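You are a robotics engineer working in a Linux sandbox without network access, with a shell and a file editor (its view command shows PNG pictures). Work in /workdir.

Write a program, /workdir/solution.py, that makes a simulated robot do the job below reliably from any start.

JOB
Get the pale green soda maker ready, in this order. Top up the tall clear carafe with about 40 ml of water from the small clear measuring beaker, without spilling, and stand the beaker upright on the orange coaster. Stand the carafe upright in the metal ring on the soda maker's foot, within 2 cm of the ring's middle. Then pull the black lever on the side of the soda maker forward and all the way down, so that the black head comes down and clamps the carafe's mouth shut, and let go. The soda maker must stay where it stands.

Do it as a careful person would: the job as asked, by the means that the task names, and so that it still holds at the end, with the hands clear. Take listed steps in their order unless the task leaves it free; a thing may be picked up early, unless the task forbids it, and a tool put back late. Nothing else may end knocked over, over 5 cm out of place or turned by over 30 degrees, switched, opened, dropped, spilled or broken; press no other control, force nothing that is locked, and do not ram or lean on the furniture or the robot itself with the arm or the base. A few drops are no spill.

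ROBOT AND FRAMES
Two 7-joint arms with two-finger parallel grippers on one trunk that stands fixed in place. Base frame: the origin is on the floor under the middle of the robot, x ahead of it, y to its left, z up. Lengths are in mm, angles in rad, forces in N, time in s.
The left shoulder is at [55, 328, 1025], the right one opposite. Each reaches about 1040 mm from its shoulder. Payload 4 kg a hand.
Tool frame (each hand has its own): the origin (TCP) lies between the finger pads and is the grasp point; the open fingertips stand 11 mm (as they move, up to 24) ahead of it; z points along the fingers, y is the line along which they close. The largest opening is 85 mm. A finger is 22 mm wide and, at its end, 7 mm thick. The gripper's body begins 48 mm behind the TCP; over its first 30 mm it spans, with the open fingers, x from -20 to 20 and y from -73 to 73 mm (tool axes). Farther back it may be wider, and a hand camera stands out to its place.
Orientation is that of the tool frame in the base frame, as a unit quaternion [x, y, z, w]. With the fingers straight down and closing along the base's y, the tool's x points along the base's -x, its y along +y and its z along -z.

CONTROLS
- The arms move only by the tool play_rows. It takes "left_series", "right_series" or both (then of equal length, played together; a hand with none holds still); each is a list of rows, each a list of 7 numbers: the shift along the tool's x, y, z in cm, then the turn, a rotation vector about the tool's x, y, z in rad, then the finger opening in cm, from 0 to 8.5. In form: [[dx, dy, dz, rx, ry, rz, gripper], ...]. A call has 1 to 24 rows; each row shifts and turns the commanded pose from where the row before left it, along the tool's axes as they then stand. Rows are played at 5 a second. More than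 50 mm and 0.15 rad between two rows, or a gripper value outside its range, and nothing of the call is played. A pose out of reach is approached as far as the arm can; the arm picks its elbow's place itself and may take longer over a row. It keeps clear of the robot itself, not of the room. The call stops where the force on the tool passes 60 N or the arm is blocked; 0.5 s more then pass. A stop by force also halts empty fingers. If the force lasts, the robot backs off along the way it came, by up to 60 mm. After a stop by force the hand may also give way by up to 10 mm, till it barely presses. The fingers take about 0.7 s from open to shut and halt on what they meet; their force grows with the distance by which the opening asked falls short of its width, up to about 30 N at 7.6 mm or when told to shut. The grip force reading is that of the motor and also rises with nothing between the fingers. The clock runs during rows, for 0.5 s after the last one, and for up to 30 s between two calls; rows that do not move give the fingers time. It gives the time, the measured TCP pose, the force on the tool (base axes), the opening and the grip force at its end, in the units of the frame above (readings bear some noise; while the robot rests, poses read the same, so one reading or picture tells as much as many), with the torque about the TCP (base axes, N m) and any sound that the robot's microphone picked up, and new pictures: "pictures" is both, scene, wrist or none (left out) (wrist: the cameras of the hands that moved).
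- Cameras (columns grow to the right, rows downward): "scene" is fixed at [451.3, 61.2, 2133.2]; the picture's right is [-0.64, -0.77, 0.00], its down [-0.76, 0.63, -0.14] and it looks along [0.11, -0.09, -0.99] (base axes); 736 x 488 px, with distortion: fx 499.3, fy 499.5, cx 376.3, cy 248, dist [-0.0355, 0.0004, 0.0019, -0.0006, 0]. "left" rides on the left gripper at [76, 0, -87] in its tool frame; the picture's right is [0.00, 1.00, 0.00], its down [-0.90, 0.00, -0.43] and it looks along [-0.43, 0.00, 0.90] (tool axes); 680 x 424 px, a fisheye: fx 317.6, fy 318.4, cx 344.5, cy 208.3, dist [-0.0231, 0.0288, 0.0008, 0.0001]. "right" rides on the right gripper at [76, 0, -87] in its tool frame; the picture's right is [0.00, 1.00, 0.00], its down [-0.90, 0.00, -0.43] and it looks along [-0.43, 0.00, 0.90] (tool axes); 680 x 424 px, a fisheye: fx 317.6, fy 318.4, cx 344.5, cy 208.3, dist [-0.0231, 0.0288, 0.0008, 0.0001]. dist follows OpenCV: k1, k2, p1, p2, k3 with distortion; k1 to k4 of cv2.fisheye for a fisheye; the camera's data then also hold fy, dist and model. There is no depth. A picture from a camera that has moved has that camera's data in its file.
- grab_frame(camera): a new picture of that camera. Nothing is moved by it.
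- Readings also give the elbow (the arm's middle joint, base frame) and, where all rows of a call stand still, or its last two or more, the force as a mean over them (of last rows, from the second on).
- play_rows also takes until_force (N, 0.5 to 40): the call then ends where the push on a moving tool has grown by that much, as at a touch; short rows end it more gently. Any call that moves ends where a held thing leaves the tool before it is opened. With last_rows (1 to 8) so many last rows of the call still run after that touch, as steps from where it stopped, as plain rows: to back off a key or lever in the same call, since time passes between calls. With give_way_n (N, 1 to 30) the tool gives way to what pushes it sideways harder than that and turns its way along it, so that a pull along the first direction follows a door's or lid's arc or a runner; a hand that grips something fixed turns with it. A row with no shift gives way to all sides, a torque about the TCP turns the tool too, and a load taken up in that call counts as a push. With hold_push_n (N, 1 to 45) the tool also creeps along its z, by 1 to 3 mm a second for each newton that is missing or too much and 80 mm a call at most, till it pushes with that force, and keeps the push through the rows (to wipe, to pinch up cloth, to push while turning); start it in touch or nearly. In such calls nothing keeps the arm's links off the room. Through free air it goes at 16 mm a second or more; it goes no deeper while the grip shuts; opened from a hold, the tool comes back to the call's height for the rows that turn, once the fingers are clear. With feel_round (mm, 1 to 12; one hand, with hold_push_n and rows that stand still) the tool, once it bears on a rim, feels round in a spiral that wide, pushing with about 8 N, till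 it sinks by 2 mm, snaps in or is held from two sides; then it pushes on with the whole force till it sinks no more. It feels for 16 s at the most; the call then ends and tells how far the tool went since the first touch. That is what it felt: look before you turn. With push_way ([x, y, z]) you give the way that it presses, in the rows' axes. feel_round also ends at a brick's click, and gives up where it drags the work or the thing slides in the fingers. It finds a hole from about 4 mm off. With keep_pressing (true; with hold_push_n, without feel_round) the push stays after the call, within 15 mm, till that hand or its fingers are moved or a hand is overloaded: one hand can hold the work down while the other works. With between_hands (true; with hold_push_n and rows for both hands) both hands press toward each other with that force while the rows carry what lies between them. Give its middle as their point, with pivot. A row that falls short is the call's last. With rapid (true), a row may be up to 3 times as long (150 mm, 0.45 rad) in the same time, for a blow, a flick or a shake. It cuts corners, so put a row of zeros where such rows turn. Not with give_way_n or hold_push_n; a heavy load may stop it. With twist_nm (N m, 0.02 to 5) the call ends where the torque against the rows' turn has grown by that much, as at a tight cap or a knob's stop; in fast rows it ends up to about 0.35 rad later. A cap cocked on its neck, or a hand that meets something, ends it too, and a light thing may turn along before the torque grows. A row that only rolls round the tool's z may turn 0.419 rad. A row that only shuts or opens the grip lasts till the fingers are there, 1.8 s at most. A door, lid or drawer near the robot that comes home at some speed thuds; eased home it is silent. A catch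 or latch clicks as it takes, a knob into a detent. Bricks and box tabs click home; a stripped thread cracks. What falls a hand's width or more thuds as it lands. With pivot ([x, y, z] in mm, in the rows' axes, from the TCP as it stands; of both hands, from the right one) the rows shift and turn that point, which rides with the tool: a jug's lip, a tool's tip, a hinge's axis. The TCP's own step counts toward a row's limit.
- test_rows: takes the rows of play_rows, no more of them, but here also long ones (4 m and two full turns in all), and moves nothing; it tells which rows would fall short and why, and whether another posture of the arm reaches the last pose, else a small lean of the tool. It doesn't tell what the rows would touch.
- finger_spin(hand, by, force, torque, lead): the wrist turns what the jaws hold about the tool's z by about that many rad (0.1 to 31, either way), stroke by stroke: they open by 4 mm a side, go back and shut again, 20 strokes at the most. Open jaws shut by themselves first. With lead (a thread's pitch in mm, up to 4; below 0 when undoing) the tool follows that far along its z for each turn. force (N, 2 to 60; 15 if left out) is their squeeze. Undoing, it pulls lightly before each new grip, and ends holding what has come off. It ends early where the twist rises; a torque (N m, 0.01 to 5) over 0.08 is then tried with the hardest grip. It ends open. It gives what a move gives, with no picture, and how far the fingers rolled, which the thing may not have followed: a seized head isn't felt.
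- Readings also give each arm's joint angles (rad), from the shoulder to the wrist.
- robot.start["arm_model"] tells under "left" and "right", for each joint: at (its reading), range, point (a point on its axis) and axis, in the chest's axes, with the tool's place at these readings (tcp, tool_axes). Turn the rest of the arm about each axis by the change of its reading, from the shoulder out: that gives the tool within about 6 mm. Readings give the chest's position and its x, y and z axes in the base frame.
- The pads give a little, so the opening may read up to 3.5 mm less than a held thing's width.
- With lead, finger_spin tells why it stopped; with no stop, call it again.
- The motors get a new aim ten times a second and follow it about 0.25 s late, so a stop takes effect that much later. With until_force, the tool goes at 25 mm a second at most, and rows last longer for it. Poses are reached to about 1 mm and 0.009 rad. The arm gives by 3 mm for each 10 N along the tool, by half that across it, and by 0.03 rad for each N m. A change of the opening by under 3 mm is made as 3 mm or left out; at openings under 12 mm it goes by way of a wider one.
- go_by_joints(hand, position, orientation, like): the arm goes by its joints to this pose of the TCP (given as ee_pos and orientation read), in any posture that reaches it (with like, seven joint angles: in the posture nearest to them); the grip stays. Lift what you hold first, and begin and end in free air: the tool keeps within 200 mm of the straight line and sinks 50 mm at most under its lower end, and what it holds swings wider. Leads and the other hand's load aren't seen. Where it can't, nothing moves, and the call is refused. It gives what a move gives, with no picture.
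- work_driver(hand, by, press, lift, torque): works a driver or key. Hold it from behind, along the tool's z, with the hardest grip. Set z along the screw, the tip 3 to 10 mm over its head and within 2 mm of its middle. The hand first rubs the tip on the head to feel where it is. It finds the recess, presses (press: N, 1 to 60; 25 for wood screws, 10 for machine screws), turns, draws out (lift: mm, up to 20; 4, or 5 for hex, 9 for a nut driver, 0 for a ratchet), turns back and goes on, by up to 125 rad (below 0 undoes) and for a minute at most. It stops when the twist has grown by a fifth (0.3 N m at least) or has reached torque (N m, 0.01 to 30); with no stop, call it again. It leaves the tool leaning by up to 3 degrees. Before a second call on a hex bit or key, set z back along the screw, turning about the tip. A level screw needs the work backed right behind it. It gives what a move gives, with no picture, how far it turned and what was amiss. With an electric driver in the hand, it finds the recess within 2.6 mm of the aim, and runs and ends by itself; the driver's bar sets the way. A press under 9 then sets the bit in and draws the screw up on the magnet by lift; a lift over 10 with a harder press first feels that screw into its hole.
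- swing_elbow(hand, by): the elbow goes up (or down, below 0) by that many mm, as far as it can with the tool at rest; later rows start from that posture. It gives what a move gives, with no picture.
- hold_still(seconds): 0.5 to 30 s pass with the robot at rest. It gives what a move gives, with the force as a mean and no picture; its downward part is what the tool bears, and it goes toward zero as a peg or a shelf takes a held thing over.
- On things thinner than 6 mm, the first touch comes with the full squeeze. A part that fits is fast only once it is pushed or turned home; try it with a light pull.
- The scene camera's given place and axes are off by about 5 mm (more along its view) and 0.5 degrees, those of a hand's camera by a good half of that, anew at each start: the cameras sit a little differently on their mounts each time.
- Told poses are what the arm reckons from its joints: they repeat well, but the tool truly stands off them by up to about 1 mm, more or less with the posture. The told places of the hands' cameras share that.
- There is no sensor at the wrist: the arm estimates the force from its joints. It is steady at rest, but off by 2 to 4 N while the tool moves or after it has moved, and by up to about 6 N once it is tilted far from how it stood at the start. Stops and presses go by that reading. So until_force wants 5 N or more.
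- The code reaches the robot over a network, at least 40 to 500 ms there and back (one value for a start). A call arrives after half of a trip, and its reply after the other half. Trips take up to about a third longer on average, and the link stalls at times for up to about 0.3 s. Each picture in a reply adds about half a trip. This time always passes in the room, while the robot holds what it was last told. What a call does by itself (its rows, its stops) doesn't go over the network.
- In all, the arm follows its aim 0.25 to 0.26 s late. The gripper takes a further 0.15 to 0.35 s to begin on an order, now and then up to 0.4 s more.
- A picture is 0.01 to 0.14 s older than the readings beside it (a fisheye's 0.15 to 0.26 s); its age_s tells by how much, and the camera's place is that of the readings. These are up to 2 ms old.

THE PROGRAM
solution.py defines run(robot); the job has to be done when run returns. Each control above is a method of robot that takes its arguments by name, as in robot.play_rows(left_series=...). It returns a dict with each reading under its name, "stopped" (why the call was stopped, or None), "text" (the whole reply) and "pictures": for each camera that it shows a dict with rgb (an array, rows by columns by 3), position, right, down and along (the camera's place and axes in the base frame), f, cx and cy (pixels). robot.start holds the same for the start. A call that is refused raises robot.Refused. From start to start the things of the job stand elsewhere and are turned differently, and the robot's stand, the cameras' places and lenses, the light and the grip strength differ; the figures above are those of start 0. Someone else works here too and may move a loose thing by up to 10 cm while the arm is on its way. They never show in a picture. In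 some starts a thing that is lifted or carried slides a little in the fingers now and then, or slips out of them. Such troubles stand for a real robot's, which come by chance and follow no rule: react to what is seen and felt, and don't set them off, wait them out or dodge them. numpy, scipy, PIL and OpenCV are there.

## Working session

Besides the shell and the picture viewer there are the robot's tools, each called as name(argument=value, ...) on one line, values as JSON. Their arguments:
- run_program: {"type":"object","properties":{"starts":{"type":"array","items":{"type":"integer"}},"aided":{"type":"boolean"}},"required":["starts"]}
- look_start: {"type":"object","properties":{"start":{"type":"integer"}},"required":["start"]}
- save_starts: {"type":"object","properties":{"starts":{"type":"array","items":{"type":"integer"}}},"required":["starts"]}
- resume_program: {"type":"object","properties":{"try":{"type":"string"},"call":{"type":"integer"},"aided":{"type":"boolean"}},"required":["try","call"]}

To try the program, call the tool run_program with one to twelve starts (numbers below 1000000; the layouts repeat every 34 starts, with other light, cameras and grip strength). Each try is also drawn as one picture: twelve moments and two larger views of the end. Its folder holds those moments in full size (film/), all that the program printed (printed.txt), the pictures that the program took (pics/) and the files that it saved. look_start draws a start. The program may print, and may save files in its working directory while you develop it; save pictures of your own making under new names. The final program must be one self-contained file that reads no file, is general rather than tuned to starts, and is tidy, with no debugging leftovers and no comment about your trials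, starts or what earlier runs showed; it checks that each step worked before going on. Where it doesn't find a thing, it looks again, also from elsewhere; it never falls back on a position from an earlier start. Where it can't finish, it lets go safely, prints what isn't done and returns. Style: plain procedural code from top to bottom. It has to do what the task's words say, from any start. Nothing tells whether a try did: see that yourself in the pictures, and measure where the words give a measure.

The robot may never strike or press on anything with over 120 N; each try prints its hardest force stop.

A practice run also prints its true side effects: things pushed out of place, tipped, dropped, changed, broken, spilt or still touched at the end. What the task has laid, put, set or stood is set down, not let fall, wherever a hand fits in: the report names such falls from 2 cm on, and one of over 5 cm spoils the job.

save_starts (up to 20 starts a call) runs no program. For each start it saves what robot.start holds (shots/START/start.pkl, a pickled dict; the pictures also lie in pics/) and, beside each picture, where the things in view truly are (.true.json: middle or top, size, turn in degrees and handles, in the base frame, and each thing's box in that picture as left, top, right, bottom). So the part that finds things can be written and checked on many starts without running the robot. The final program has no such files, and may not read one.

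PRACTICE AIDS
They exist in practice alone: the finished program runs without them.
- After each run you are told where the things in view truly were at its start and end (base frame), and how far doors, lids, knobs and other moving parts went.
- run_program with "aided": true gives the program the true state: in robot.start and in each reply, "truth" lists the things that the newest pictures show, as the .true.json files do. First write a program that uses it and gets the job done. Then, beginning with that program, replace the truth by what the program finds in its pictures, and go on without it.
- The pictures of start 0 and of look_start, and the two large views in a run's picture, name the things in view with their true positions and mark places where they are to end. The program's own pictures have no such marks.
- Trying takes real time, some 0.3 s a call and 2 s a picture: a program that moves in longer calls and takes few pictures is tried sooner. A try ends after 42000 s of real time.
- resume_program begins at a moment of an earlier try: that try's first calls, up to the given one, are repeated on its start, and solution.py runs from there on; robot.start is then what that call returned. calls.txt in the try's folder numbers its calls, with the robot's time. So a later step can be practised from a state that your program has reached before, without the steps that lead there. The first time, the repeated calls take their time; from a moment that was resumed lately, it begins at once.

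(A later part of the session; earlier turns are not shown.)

```bash
cd /workdir && ls && cat build.sh && cat src/p1_motion.py
```

```text
build.sh
emu.py
fake.py
kin.py
lev.py
mont.py
off.py
pics
rect.py
replay.py
runs
rv.py
shapefit.py
shots
solution.py
src
start0
sv.py
t1.py
t2.py
t_cal.py
t_hand.py
t_level.py
t_level2.py
t_level3.py
t_map.py
t_search.py
tab.py
v
vt.py
#!/bin/bash
# build.sh stub | dev | final
cd /workdir/src
case $1 in
 stub) cat p1_motion.py stub.py p3_steps.py rec.py;;
 dev) cat p1_motion.py p2_vision.py p3_steps.py rec.py;;
 final) cat p1_motion.py p2_vision.py p3_steps.py;;
esac > ../solution.py
python -c "compile(open('/workdir/solution.py').read(),'s','exec')"
"""Tops up the carafe from the beaker, stands both in their places and clamps the soda maker.

Lengths are in mm, angles in rad, poses are 4 x 4 matrices in the base frame.
"""
from types import SimpleNamespace

import cv2
import numpy as np
from scipy import ndimage, optimize, spatial
from scipy.spatial.transform import Rotation

DEG = np.pi / 180
UP = np.array([0.0, 0.0, 1.0])
COUNTER = 910.0
WANTED_ML = 40.0

# Shapes, each in its own frame on the counter. Cylinders are (x, y, radius, bottom, top).
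# The beaker's x points to its spout; the soda maker's points from the ring to the column.
BEAKER_TOP, BEAKER_RADIUS, SPOUT = 70.0, 26.0, 33.0
CARAFE_TOP, MOUTH_RADIUS, NECK = 194.0, 28.5, 177.0
COASTER_TOP, COASTER_RADIUS = 6.0, 48.0
FOOT_TOP = 16.0
LEVER_PIVOT = np.array([15.0, -56.0, 322.0])
SOLIDS = {
    'beaker': [(0, 0, 26, 0, 70), (27, 0, 6, 58, 70), (-33, 0, 7, 12, 66), (-46, 0, 7, 12, 66), (-58, 0, 7, 12, 66)],
    'carafe': [(0, 0, 39, 0, 135), (0, 0, 34, 135, 160), (0, 0, 28.5, 160, 194)],
    'coaster': [(0, 0, 48, 0, 6)],
    'maker': [(-10, 0, 65, 0, 24), (45, 0, 63, 0, 16), (100, 0, 63, 0, 16), (107, 0, 44, 0, 352),
              (0, 0, 42, 298, 352), (40, 0, 42, 298, 352), (80, 0, 42, 298, 352), (0, 0, 33, 256, 298),
              (25, 0, 19, 352, 372), (15, -56, 11, 312, 412)],
}
# Boxes of the hand behind its fingers, in the tool frame: x from, x to, half width, z from, z to.
HAND_BOXES = [(-18, 18, 40, -100, -48), (-56, -37, 18, -120, -84), (65, 100, 15, -115, -84),
              (36, 75, 46, -168, -140)]

MAP_CORNER, MAP_CELL, MAP_SIZE = np.array([-150.0, -750, COUNTER + 5]), 10.0, (130, 150, 70)

OPENING = {'beaker': 70.0, 'carafe': 85.0}
READY_TILT = 24 * DEG

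S = SimpleNamespace()


class Trouble(Exception):
    """A step could not be done."""


class Dropped(Trouble):
    """The thing has left the fingers."""


# ---------------------------------------------------------------- poses

def turn(vector):
    return cv2.Rodrigues(np.array(vector, float))[0]


def turn_between(a, b):
    """The rotation vector that takes pose a to pose b, in a's axes."""
    return Rotation.from_matrix(a[:3, :3].T @ b[:3, :3]).as_rotvec()


def frame(position=(0, 0, 0), rotation=np.eye(3)):
    pose = np.eye(4)
    pose[:3, :3], pose[:3, 3] = rotation, position
    return pose


def carry(pose, points):
    return np.asarray(points, float) @ pose[:3, :3].T + pose[:3, 3]


def heading(azimuth):
    return np.array([np.cos(azimuth), np.sin(azimuth), 0.0])


def azimuth_of(vector):
    return np.arctan2(vector[1], vector[0])


def standing(x, y, yaw=0.0, z=COUNTER):
    return frame([x, y, z], turn(yaw * UP))


def lean_of(pose):
    return np.arccos(min(pose[2, 2], 1.0))


def pointing(position, azimuth, pitch, roll=0.0):
    """The tool pose with its fingers pitched down along an azimuth and its camera on top."""
    return frame(position, turn(azimuth * UP) @ turn([0, pitch + np.pi / 2, 0]) @ turn([0, 0, np.pi + roll]))


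def looking(eye, target):
    """The tool pose whose camera is at eye and looks at target."""
    way = np.array(target, float) - eye
    pitch = np.arctan2(-way[2], np.hypot(way[0], way[1])) - 0.444
    return pointing(eye, azimuth_of(way), pitch) @ frame([-76, 0, 87])


def raised(pose, by):
    return frame(by * UP) @ pose


def drawn_back(pose, by):
    return pose @ frame([0, 0, -by])


def stood_off(pose):
    """The pose behind and above a grip, from where the hand comes in and to where it leaves."""
    return raised(drawn_back(pose, 42), 53)


def steps(a, b, shift, angle=0.1):
    """Evenly spaced poses after a, up to b."""
    way, spin = b[:3, 3] - a[:3, 3], turn_between(a, b)
    count = int(np.ceil(max(np.linalg.norm(way) / shift, np.linalg.norm(spin) / angle, 1e-6)))
    return [frame(a[:3, 3] + way * k / count, a[:3, :3] @ turn(spin * k / count)) for k in range(1, count + 1)]


# ---------------------------------------------------------------- the arms

def note(reply):
    S.now.update(reply)
    return reply


def tool(hand):
    return frame(S.now[hand + '_ee_pos'], Rotation.from_quat(S.now[hand + '_orientation']).as_matrix())


def joints(hand):
    return np.array(S.now[hand + '_joint angles'])


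def forward(hand, q):
    """The tool pose, and a point on each joint's axis with that axis, at the joint angles q."""
    model = S.robot.start['arm_model'][hand]
    rotation, shift = np.eye(3), np.array(S.robot.start['chest position'])
    points, axes = [], []
    for point, axis, change in zip(np.array(model['point']), np.array(model['axis']), q - np.array(model['at'])):
        points.append(rotation @ point + shift)
        axes.append(rotation @ axis)
        rotation = rotation @ turn(axis * change)
        shift = points[-1] - rotation @ point
    pose = frame(rotation @ model['tcp'] + shift, rotation @ np.transpose(model['tool_axes']))
    return pose, np.array(points), np.array(axes)


def posture(hand, pose, near=None):
    """Joint angles for a pose, or None: those nearest to near, or else with the elbow upright."""
    low, high = (np.array(S.robot.start['arm_model'][hand]['range']) + [0.06, -0.06]).T
    q = np.array([0.4, 0.3, 0, 1.7, 0, 0.3, 0]) if near is None else near
    for count in range(45):
        reached, points, axes = forward(hand, q)
        miss = np.r_[(pose[:3, 3] - reached[:3, 3]) / 300, reached[:3, :3] @ turn_between(reached, pose)]
        settling = near is None and count < 25
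        if np.linalg.norm(miss) < 0.003 and not settling:
            return q
        jacobian = np.r_[np.cross(axes, reached[:3, 3] - points).T / 300, axes.T]
        pull = settling * np.array([0, 0, 0.03, 0, 0.004, 0, 0.001])
        change = np.linalg.solve(jacobian.T @ jacobian + np.diag(pull + 0.003), jacobian.T @ miss - pull * q)
        q = q + change * 0.4 / max(np.abs(change).max(), 0.4)
        if settling and count > 8 and 2 * abs(q[4]) + abs(q[6]) > 1.5 * np.pi:
            q[4:] = q[4] - np.pi * np.sign(q[4]), -q[5], q[6] - np.pi * np.sign(q[6])
        q = np.clip(q, low, high)
    return None


def reaches(hand, poses):
    """Whether the arm can run through these poses in rows, clear of things and with its elbow upright."""
    q = None
    for pose in poses[:1] + [pose for a, b in zip(poses, poses[1:]) for pose in steps(a, b, 30)]:
        last, q = q, posture(hand, pose, q)
        if q is None or abs(q[2]) > 0.9 or not 0.3 < q[3] < 2.42 or distance(arm_points(hand, q)[:18]).min() < 60:
            return False
        if last is not None and np.abs(q - last).max() > 0.3:
            return False
    return True


def play(hand, poses, **options):
    """Plays a row for each pose, or more for a long step; tells whether all of them ran without a stop."""
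    poses = [pose for a, b in zip([S.aim[hand]] + poses, poses) for pose in steps(a, b, 45, 0.14)]
    for first in range(0, len(poses), 24):
        rows = []
        for pose in poses[first:first + 24]:
            last = S.aim[hand]
            shift = last[:3, :3].T @ (pose[:3, 3] - last[:3, 3]) / 10
            rows.append([*shift.tolist(), *turn_between(last, pose).tolist(), S.opening[hand] / 10])
            S.aim[hand] = pose
        reply = note(S.robot.play_rows(**{hand + '_series': rows}, **options))
        if reply['stopped'] or np.linalg.norm(tool(hand)[:3, 3] - S.aim[hand][:3, 3]) > 12:
            S.aim[hand] = tool(hand)
            check_hold(hand)
            return False
    check_hold(hand)
    return True


def slide(hand, pose, shift=15, **options):
    """Moves the tool straight to a pose; tells whether it got there without a stop."""
    return play(hand, steps(S.aim[hand], pose, shift, 0.08), **options)


def set_fingers(hand, opening):
    """Opens or shuts the fingers and returns the gap between them."""
    S.opening[hand] = float(opening)
    play(hand, [S.aim[hand]] * 2)
    return S.now[hand + '_finger_gap']


def held_pose():
    return tool('left') @ S.in_hand


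def check_hold(hand):
    if hand == 'left' and S.held and S.now['left_finger_gap'] < 40:
        name, S.held = S.held, None
        raise Dropped(f'the {name} slipped out of the fingers')


# ---------------------------------------------------------------- keeping clear

def box_points(x_from, x_to, y_from, y_to, z_from, z_to):
    spans = [np.linspace(a, b, int((b - a) / 14) + 2) for a, b in ((x_from, x_to), (y_from, y_to), (z_from, z_to))]
    return np.stack(np.meshgrid(*spans), -1).reshape(-1, 3)


def circle(radius, z, count=24, start=0.0, end=2 * np.pi):
    angle = start + (np.arange(count) + 0.5) / count * (end - start)
    return np.stack([radius * np.cos(angle), radius * np.sin(angle), z + 0 * angle], -1)


def hand_points(opening):
    finger = np.r_[box_points(-11, 11, opening / 2, opening / 2 + 12, -20, 19),
                   box_points(-17, 17, opening / 2 + 8, opening / 2 + 33, -40, -21),
                   box_points(-17, 17, 54, max(66, opening / 2 + 35), -84, -45)]
    wrist = [circle(38 if z > -260 else 50, z, 14) for z in range(-100, -370, -20)]
    boxes = [box_points(a, b, -half, half, c, d) for a, b, half, c, d in HAND_BOXES]
    return np.concatenate([finger, finger * [1, -1, 1], *wrist, *boxes])


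def solid_points(name):
    return np.concatenate([circle(radius, z, int(radius / 2) + 3) + [x, y, 0] for x, y, radius, bottom, top in SOLIDS[name]
                           for z in np.linspace(bottom, top, int((top - bottom) / 14) + 2)])


def laden(name, in_hand):
    """The points of the left hand with a thing in it."""
    return np.r_[hand_points(54), carry(in_hand, solid_points(name))]


def gap_to(name, pose, points):
    """How far each point is from a thing of the job."""
    x, y, radius, bottom, top = np.array(SOLIDS[name], float).T[..., None]
    px, py, pz = carry(np.linalg.inv(pose), points).T
    out, over = np.hypot(px - x, py - y) - radius, np.maximum(bottom - pz, pz - top)
    return (np.hypot(np.maximum(out, 0), np.maximum(over, 0)) + np.minimum(np.maximum(out, over), 0)).min(0)


def distance(points, without=()):
    """How far each point is from the things of the job and from the other things on the counter."""
    cell = np.clip(np.rint((points - MAP_CORNER) / MAP_CELL).astype(int), 0, np.array(MAP_SIZE) - 1)
    others = np.hypot(S.map[tuple(cell.T)].clip(0), np.maximum(points[:, 2] - MAP_CORNER[2] - MAP_CELL * MAP_SIZE[2], 0))
    return np.min([others] + [gap_to(name, pose, points) for name, pose in S.at.items()
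                              if name not in without and name != S.held], 0)


def room(poses, body, without=()):
    """The least clearance of a body, given as points, at these poses."""
    return min(distance(carry(pose, body), without).min() for pose in poses)


def arm_points(hand, q):
    """Points along the middle of the upper arm, the forearm and the wrist."""
    pose, points, _ = forward(hand, q)
    corners = [points[1], points[3], points[5], carry(pose, [0, 0, -100])]
    return np.concatenate([np.linspace(a, b, 9) for a, b in zip(corners, corners[1:])])


def way_room(hand, a, b, body, lean_limit, needed):
    """The least clearance on the way by the joints from a to b; gives up below needed."""
    other = 'right' if hand == 'left' else 'left'
    other_hand, other_arm = carry(tool(other), hand_points(85)[::12]), arm_points(other, joints(other))
    least = np.inf
    for q in np.linspace(a, b, int(np.abs(b - a).max() / 0.07) + 3)[1:]:
        pose, arm = forward(hand, q)[0], arm_points(hand, q)
        points = carry(pose, body)
        if hand == 'left' and S.held and lean_of(pose @ S.in_hand) > lean_limit:
            return -np.inf
        least = min(least, distance(points).min(), distance(arm[:18]).min() - 55, points[:, 2].min() - COUNTER,
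                    np.linalg.norm(points[::9, None] - other_hand, axis=2).min() - 30,
                    np.linalg.norm(points[::9, None] - other_arm, axis=2).min() - 70,
                    np.linalg.norm(arm[:, None] - other_arm, axis=2).min() - 120)
        if least < needed:
            break
    return least


def route(hand, goal):
    """Postures that lead to the goal pose, by way of others where that gives more room or keeps a load upright."""
    start, end = joints(hand), posture(hand, goal)
    if end is None:
        raise Trouble('a pose is out of reach')
    loaded = hand == 'left' and S.held
    body = laden(S.held, S.in_hand) if loaded else hand_points(S.now[hand + '_finger_gap'])
    lean_limit = max(lean_of(goal @ S.in_hand), lean_of(held_pose()), 8 * DEG) + 2 * DEG if loaded else np.pi
    enough = min(25, room([tool(hand), goal], body) - 2)
    best, best_room = [end], way_room(hand, start, end, body, lean_limit, -np.inf)
    random = np.random.default_rng(0)
    for count in range(500):
        if best_room >= enough - count / 25 and best_room > min(4, enough):
            return best
        vias, bulge = [], (random.normal(size=3) * [1, 1, 0.5] + [-0.5, 0, 0.7]) * min(30 + count, 120)
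        for share in np.linspace(0, 1, 3 + count % 4)[1:-1]:
            near = start + (end - start) * np.r_[[share] * 6, np.clip(random.normal(share, count / 400), 0, 1)]
            via = frame(bulge * np.sqrt(np.sin(share * np.pi)) + random.normal(size=3) * 15) @ forward(hand, near)[0]
            if loaded:
                via[:3, :3] = turn(np.cross((via @ S.in_hand)[:3, 2], UP)) @ via[:3, :3]
            vias.append(posture(hand, via, near))
        if all(q is not None and abs(q[2]) < 0.9 for q in vias):
            least = np.inf
            for a, b in zip([start] + vias, vias + [end]):
                if least > best_room:
                    least = min(least, way_room(hand, a, b, body, lean_limit, best_room))
            if least > best_room:
                best, best_room = vias + [end], least
    raise Trouble('there is no clear way for the hand')


def hop(hand, q):
    """Goes by the joints to q, in halves where the tool would swing wide."""
    way = np.linspace(joints(hand), q, 9)
    places = np.array([forward(hand, part)[0][:3, 3] for part in way])
    wide = np.linalg.norm(places - np.linspace(places[0], places[-1], 9), axis=1).max()
    if wide > 130 or places[:, 2].min() < min(places[0, 2], places[-1, 2]) - 30:
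        hop(hand, way[4])
        return hop(hand, q)
    pose = forward(hand, q)[0]
    reply = note(S.robot.go_by_joints(hand=hand, position=pose[:3, 3].tolist(), like=q.tolist(),
                                      orientation=Rotation.from_matrix(pose[:3, :3]).as_quat().tolist()))
    S.aim[hand] = tool(hand) if reply['stopped'] else pose
    check_hold(hand)
    if reply['stopped']:
        raise Trouble('the arm was stopped on its way: ' + reply['stopped'])


def travel(hand, goal):
    """Takes the tool through free air to the goal pose."""
    for q in route(hand, goal):
        hop(hand, q)
```

```bash
cd /workdir && cat src/p2_vision.py
```

```text
# ---------------------------------------------------------------- outlines

def edge(points, radius=0.0, near_side=False):
    """The pieces of a line as pairs of (x, y, z, radius, near_side).

    With a radius, the line is the middle of something round, whose edge shows to one side of it.
    With near_side, it runs round an upright wall and shows only where that faces the camera.
    """
    points = np.c_[points, np.broadcast_to(radius, len(points)), np.full(len(points), near_side)]
    along = np.r_[0, np.cumsum(np.linalg.norm(np.diff(points[:, :3], axis=0), axis=1))]
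    even = np.stack([np.interp(np.linspace(0, along[-1], int(along[-1] / 3) + 2), along, part) for part in points.T], -1)
    return np.stack([even[:-1], even[1:]], 1)


def tube(points, radius):
    return np.r_[edge(points, radius), edge(points, -np.array(radius))]


def arc(radius, z, start=0, end=360, x=0, y=0):
    return circle(radius, z, 200, start * DEG, end * DEG) + [x, y, 0]


def sides(profile, x=0.0):
    """The outline of an upright round thing, from pairs of height and radius."""
    return tube([[x, 0, z] for z, _ in profile], [radius for _, radius in profile])


# What looks the same from all round, and what shows how a thing is turned.
ROUND = {
    'beaker': np.r_[edge(arc(24, 70, 40, 320)), edge(arc(26, 70, 40, 320)), sides([(4, 26), (70, 26)]), edge(arc(26, 1), 0, True)],
    'carafe': np.r_[edge(arc(25.2, 194)), edge(arc(28.1, 194)), edge(arc(39.2, 5), 0, True),
                    sides([(6, 39.2), (122, 39.2), (145, 34), (165, 27.5), (192, 27.8)])],
    'coaster': edge(arc(44.8, 3.4), -3.4),
    'maker': np.r_[tube(arc(47, 20.3), 4.6), sides([(258, 31), (280, 31)])],
}
TURNED = {
    'beaker': np.r_[tube([[-x, 0, z] for x, z in ((27, 60), (48, 60), (56, 56), (59, 48), (59, 28), (52, 19), (27, 17))], 5.5),
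                    tube([[19.2, -16, 70], [30, -4, 70], [31.6, 0, 70], [30, 4, 70], [19.2, 16, 70]], 0.9)],
    'maker': np.r_[sides([(30, 43.5), (250, 43.5)], 107),
                   edge(np.r_[[[100, 51.5, 9]], arc(30, 9, 90, 180, -28, 21.5),
                              arc(30, 9, 180, 270, -28, -21.5), [[100, -51.5, 9]]], -11.6)],
}
FINGERS = np.concatenate([edge(np.array(line) * [1, side, 1]) for side in (1, -1) for line in (
    [[10.5, 44.4, -26], [10.5, 44.4, 10.5]], [[10.5, 49.6, -26], [10.5, 49.6, 10.5]], [[10.5, 44.4, -26], [10.5, 49.6, -26]],
    [[10.5, 43, 10.5], [10.5, 49.6, 10.5]], [[10.5, 42.5, 10.5], [-10.7, 42.5, 10.5]], [[-10.7, 42.5, 10.5], [-10.7, 42.5, -26]])])


def outline(name):
    return np.r_[ROUND[name], TURNED[name]] if name in TURNED else ROUND[name]


# ---------------------------------------------------------------- pictures

def project(view, points):
    """The pixels at which points appear."""
    x, y, z = np.moveaxis((points - view.pose[:3, 3]) @ view.pose[:3, :3], -1, 0)
    k = view.lens['dist']
    if view.lens['model'] == 'fisheye':
        off_axis = np.hypot(x, y) + 1e-9
        angle = np.minimum(np.arctan2(off_axis, z), 1.6)
        scale = angle * np.polyval([k[3], k[2], k[1], k[0], 1], angle ** 2) / off_axis
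        u, v = x * scale, y * scale
    else:
        x, y = x / z, y / z
        square = x * x + y * y
        scale = np.polyval([k[4], k[1], k[0], 1], square) + 2 * (k[2] * y + k[3] * x)
        u, v = x * scale + k[3] * square, y * scale + k[2] * square
    return np.stack([view.lens['cx'] + view.lens['f'] * u, view.lens['cy'] + view.lens['fy'] * v], -1)


def sample(image, pixels):
    """The values of an image at these pixels, and zero outside it."""
    flat = pixels.reshape(-1, 2).astype(np.float32)
    table = np.resize(flat, (len(flat) // 1024 + 1, 1024, 2))
    values = cv2.remap(image, table, None, cv2.INTER_LINEAR)
    return values.reshape(-1, *image.shape[2:])[:len(flat)].reshape(pixels.shape[:-1] + image.shape[2:])


def nudge(change):
    """The pose for a small shift and turn."""
    return frame(change[:3], turn(change[3:6]))


def covered(view, bodies):
    """The part of a picture that these convex bodies, each given as points, cover."""
    mask = np.zeros(view.grey.shape, np.uint8)
    for points in bodies:
        ahead = points[(points - view.pose[:3, 3]) @ view.pose[:3, 2] > 5]
        if len(ahead):
            cv2.fillConvexPoly(mask, cv2.convexHull(np.int32(project(view, ahead))), 1)
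    return mask > 0


def robot_parts(hand, seen_by):
    """The parts of a hand and its arm that a camera may see."""
    half = S.now[hand + '_finger_gap'] / 2
    finger = [box_points(-12, 12, half - 1, half + 10, -34, 26 - half ** 2 / 140),
              box_points(-20, 20, half - 8, half + 31, -60, -13 - half ** 2 / 140), box_points(-22, 22, 0, 72, -90, -56)]
    if hand == seen_by:
        return [carry(tool(hand), part * [1, side, 1]) for part in finger for side in (1, -1)]
    ball = np.r_[circle(65, 0, 8), circle(42, 50, 6), circle(42, -50, 6)]
    return [carry(tool(hand), hand_points(2 * half))] + [ball + point for point in arm_points(hand, joints(hand))]


def look(camera):
    """A new picture with its camera's pose, the part not hidden by the robot, and how the edges in it run."""
    S.robot.hold_still(seconds=0.5)
    return view_of(camera, S.robot.grab_frame(camera=camera)['pictures'][camera])


def view_of(camera, picture):
    told = frame(picture['position'], np.transpose([picture['right'], picture['down'], picture['along']]))
    view = SimpleNamespace(camera=camera, lens=picture, told=told, pose=told @ nudge(S.mount[camera]),
                           rgb=np.float32(picture['rgb']), grey=np.float32(picture['rgb']).mean(2))
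    view.tool = tool('right' if camera == 'right' else 'left')
    rows, columns = np.indices(view.grey.shape)
    in_lens = np.hypot(columns - picture['cx'], rows - picture['cy']) < picture['f'] * 1.07
    view.clear = in_lens & ~covered(view, robot_parts('left', camera) + robot_parts('right', camera))
    down, across = np.gradient(cv2.GaussianBlur(view.grey, None, 0.8))
    strength = cv2.GaussianBlur(across ** 2 + down ** 2, None, 2.5) + 2.0 ** 2
    view.edges = np.dstack([across ** 2 - down ** 2, 2 * across * down]) / strength[..., None]
    return view


def trace(view, pieces, pose):
    """The pixel in the middle of each piece of an outline, the way across it there, and its length in pixels.

    The pose may be a stack of poses.
    """
    points = pieces[..., :3] @ np.swapaxes(pose[..., None, :3, :3], -1, -2) + pose[..., None, None, :3, 3]
    along, radius = points[..., 1:, :] - points[..., :1, :], pieces[..., 3:4]
    size = np.linalg.norm(along, axis=-1, keepdims=True)
    along, flare = along / size, np.diff(radius, axis=-2) / size
    rise = ((view.pose[:3, 3] - points) * along).sum(-1, keepdims=True)
    to_eye = view.pose[:3, 3] - points - rise * along
    away = np.linalg.norm(to_eye, axis=-1, keepdims=True)
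    toward = np.clip((radius + flare * rise) / away, -1, 1)
    aside = np.cross(to_eye, along)
    ends = project(view, points + radius / away * (toward * to_eye + np.sqrt(1 - toward ** 2) * aside))
    shown = pieces[:, 0, 4] * (aside[..., 0, :] * pose[..., None, :3, 2]).sum(-1) >= 0
    run = ends[..., 1, :] - ends[..., 0, :]
    length = np.linalg.norm(run, axis=-1) + 1e-9
    return ends.mean(-2), run[..., ::-1] * [-1, 1] / length[..., None], length * shown


def edge_along(edges, pixels, across):
    """How strongly an edge runs through each pixel at right angles to across."""
    field, x, y = sample(edges, pixels), across[..., 0], across[..., 1]
    return field[..., 0] * (x * x - y * y) + field[..., 1] * 2 * x * y


def in_sight(view, pieces, pixels):
    return sample(np.float32(view.clear | (pieces is FINGERS)), pixels)


def match(views, pieces, poses, blur=1.0):
    """For each pose, the mean edge strength along the outline, and the share of the outline that is in sight."""
    total, seen, whole = 0, 0, 0
    for view in views:
        pixels, across, length = trace(view, pieces, poses)
        weight = length * in_sight(view, pieces, pixels)
        total += (weight * edge_along(cv2.GaussianBlur(view.edges, None, blur), pixels, across)).sum(-1)
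        seen, whole = seen + weight.sum(-1), whole + length.sum(-1)
    return total / (seen + 0.15 * whole), seen / whole


def settle(scene, spreads, reaches=(3, 2, 1.5, 1, 1)):
    """The changes, expected within these spreads, that lay outlines best on the edges in the pictures.

    scene(changes) lists a view, the pieces of an outline and their pose for everything that is to match.
    """
    spreads = np.array(spreads, float)
    found, offsets = np.zeros(len(spreads)), np.linspace(-3, 3, 25)
    for reach in reaches:
        parts = scene(found * spreads)
        traces = [trace(*part) for part in parts]
        across = np.concatenate([part[1] for part in traces])
        pixels = np.concatenate([part[0] for part in traces])
        slopes = np.transpose([((np.concatenate([trace(*part)[0] for part in scene((found + step) * spreads)]) - pixels)
                                * across).sum(1) * 100 for step in np.eye(len(found)) / 100])
        edges = np.concatenate([edge_along(view.edges, middle[:, None] + reach * offsets[:, None] * way[:, None], way[:, None])
                                for (view, _, _), (middle, way, _) in zip(parts, traces)]).clip(0) ** 2
        lengths = np.concatenate([length * in_sight(view, pieces, middle)
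                                  for (view, pieces, _), (middle, _, length) in zip(parts, traces)])
        change = np.zeros(len(found))
        for _ in range(10):
            near = edges * np.exp(-0.5 * (offsets - slopes @ change[:, None] / reach) ** 2)
            share = lengths / 40 / (near.sum(1) + 2) / reach ** 2
            change = np.linalg.solve((slopes.T * share * near.sum(1)) @ slopes + np.eye(len(found)),
                                     slopes.T @ (share * (near @ offsets) * reach) - found)
        found += change
    return found * spreads


# ---------------------------------------------------------------- finding things

def shifted(pose, change):
    """A standing pose, moved along the counter and turned."""
    return frame([*change[:2], 0]) @ pose @ frame(rotation=turn(change[2] * UP))


def fit(name, views, pose, spread=3.0):
    """The standing pose near this one that fits the pictures best, and how well it does."""
    if name in TURNED:
        turns = pose @ np.array([standing(0, 0, yaw, 0) for yaw in np.arange(0, 360, 2) * DEG])
        pose = turns[match(views, TURNED[name], turns, 2)[0].argmax()]
    pose = shifted(pose, settle(lambda change: [(view, outline(name), shifted(pose, change)) for view in views],
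                                [spread, spread, 0.05], (3, 2, 1.5, 1, 1)))
    return pose, match(views, outline(name), pose)[0]


def search(name, views, middle, reach):
    """The best fit of a thing within reach of a place, at the same height."""
    offsets = np.arange(-reach, reach + 1, 5.0)
    poses = np.tile(frame(middle), (len(offsets), len(offsets), 1, 1))
    poses[..., 0, 3] += offsets[:, None]
    poses[..., 1, 3] += offsets
    scores = match(views, ROUND[name][::5], poses, 2)[0]
    peaks = (scores == ndimage.maximum_filter(scores, 5))
    likely = poses[peaks][np.argsort(-scores[peaks])[:6]]
    S.dbg = [fit(name, views, pose) for pose in likely], np.sort(-scores[peaks])[:6]
    return max(S.dbg[0], key=lambda found: found[1])


def fit_held(views):
    """How the held thing sits between the fingers, and how well that fits; the left camera's view comes first."""
    hand, pieces = views[0].tool, outline(S.held)
    views[0].clear = np.ones_like(views[0].clear)
    grid = np.moveaxis(np.meshgrid(np.arange(-18, 19.), np.arange(-18, 19.), np.arange(-8, 9, 4) * DEG), 0, -1)
    slips = np.array([nudge([x, 0, z, 0, swing, 0]) for x, z, swing in grid.reshape(-1, 3)])
    scores = match(views, ROUND[S.held][::2], hand @ slips @ S.in_hand, 1.5)[0].reshape(grid.shape[:3])
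    scores -= np.linalg.norm(grid / [400, 400, 3], axis=-1)
    peaks = np.flatnonzero(scores == ndimage.maximum_filter(scores, 3))
    fits = []
    for slip in [np.eye(4), *slips[peaks[np.argsort(-scores.flat[peaks])[:4]]]]:
        slip = nudge(settle(lambda change: [(view, pieces, hand @ nudge(change) @ slip @ S.in_hand) for view in views],
                            [1.5, 0.7, 1.5, 0.01, 0.012, 0.01], (2, 1.5, 1, 1))) @ slip
        doubt = np.linalg.norm(np.r_[slip[:3, 3] / 400, slip[0, 2] / 3])
        fits.append((slip @ S.in_hand, match(views, pieces, hand @ slip @ S.in_hand)[0] - doubt))
    return max(fits, key=lambda found: found[1])


def find_mount(views):
    """Finds from the open fingers roughly how a hand's camera sits on its mount."""
    shifts = np.array([frame(shift) for shift in np.indices((19, 19, 19)).reshape(3, -1).T - 9.0])
    scores = sum(match([view], FINGERS, view.told @ np.linalg.inv(view.told @ shifts) @ view.tool, 1.5)[0]
                 for view in views)
    S.mount[views[0].camera][:3] = shifts[scores.argmax(), :3, 3]
    for view in views:
        view.pose = view.told @ shifts[scores.argmax()]


def calibrate(views):
    """Finds how the hands' cameras sit on their mounts, together with the places of the things found so far."""
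    def scene(change):
        for view in views:
            view.pose = view.told @ nudge(S.mount[view.camera] + change[:12].reshape(2, 6)[int(view.camera == 'right')])
        return [(view, FINGERS, view.tool) for view in views] + [
            (view, outline(name), shifted(pose, change[12 + 3 * k:]))
            for view in views for k, (name, pose) in enumerate(S.at.items())]

    change = settle(scene, [2, 2, 2, 0.006, 0.006, 0.006] * 2 + [5, 5, 0.05] * len(S.at), (4, 3, 2, 1.5, 1, 1, 1))
    scene(change)
    S.at = {name: shifted(pose, change[12 + 3 * k:]) for k, (name, pose) in enumerate(S.at.items())}
    S.mount.update(left=S.mount['left'] + change[:6], right=S.mount['right'] + change[6:12])


# ---------------------------------------------------------------- the other things on the counter

def bare_counter(view, ground):
    """Which of these points on the counter a view shows as bare and dark, and which it shows at all."""
    things = [carry(pose, np.r_[circle(radius + 3, bottom), circle(radius + 3, top)] + [x, y, 0])
              for name, pose in S.at.items() for x, y, radius, bottom, top in SOLIDS[name]]
    pixels = project(view, ground)
    seen = sample(np.float32(view.clear & ~covered(view, things)), pixels) > 0.99
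    colour = sample(cv2.GaussianBlur(view.rgb, None, 1), pixels)
    between = seen & np.any([np.linalg.norm(ground - pose[:3, 3], axis=-1) < 130 for pose in S.at.values()], 0)
    usual = np.median(colour[between], 0)
    ratio = (colour + 12) / (usual + 12)
    return seen & (ratio.mean(-1) < 1.9) & (ratio.max(-1) < 1.3 * ratio.min(-1)), seen


def map_counter(views):
    """Maps how far each point is from the other things: what lies before bare counter in a picture is air.

    Dark appliances pass for counter, so what stands at the back is taken to be tall and to reach to the wall.
    """
    cells = MAP_CORNER + MAP_CELL * np.moveaxis(np.indices(MAP_SIZE), 0, -1)
    x, y, z = np.moveaxis(cells, -1, 0)
    ground = np.dstack([*(MAP_CORNER[:2, None, None] + np.indices(np.multiply(MAP_SIZE[:2], 4)) * MAP_CELL / 4)])
    bare, seen = np.swapaxes([bare_counter(view, np.insert(ground, 2, COUNTER, -1)) for view in views], 0, 1)
    counter = ndimage.binary_opening((bare.sum(0) >= 2) & (bare.sum(0) > 0.35 * seen.sum(0)), iterations=2)
    parts = ndimage.label(counter)[0]
    counter = parts == np.bincount(parts[counter]).argmax()
    air = np.zeros(MAP_SIZE, bool)
    for view, shown in zip(views, bare & counter):
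        eye = view.pose[:3, 3]
        behind = eye + (cells - eye) * ((eye[2] - COUNTER) / np.maximum(eye[2] - z, 1))[..., None]
        air |= sample(np.float32(shown), (behind - MAP_CORNER)[..., 1::-1] * 4 / MAP_CELL) > 0.5

    rows = counter.sum(0) > 40
    front = np.percentile(ground[counter.argmax(0)[rows], 0, 0], 25)
    beside = (y < ground[0, rows, 1].min()) | (y > ground[0, rows, 1].max())
    air |= x < np.where(beside, front - 130, front + 15)
    for name, pose in S.at.items():
        air[:, :, :30] |= gap_to(name, pose, cells[:, :, :30].reshape(-1, 3)).reshape(*MAP_SIZE[:2], 30) < 12
    full = np.zeros(MAP_SIZE, bool)
    full[..., 0] = ndimage.binary_opening(~air[..., 0], np.ones((4, 4)), border_value=1)
    for level in range(1, MAP_SIZE[2]):
        full[..., level] = ~air[..., level] & ndimage.maximum_filter(full[..., level - 1], 3 if level < 10 else 1)
    appliances = np.maximum.accumulate(full[..., :12].any(2, keepdims=True) & (x > front + 250), 0)
    full |= ndimage.maximum_filter(appliances, (5, 5, 1)) | (x > front + 280) & (z > COUNTER + 500)
    full |= (x < -15) & (abs(y) < 50) | (x < 45) & (abs(y) < 120) & (z > 1420)
    S.map = ndimage.distance_transform_edt(~full) * MAP_CELL - 5
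    S.counter_places = cells[::2, ::2, 0][((x > front + 60) & (x < front + 260) & ~beside)[::2, ::2, 0]] - 5 * UP
    S.dbg = bare, seen, counter, full, front


# ---------------------------------------------------------------- the water

def water_level(views, pose, radius, lowest, highest):
    """The height, on its axis, of the water in a round vessel, and how clearly it shows."""
    line = edge(arc(radius, 0))
    line[..., 2] = -(line[..., :2] @ pose[2, :2]) / pose[2, 2]
    heights = np.arange(lowest, highest, 0.1)
    scores = match(views, line, pose @ np.array([frame(height * UP) for height in heights]))[0]
    S.dbg = heights, scores, line
    return heights[scores.argmax()], scores.max()
```

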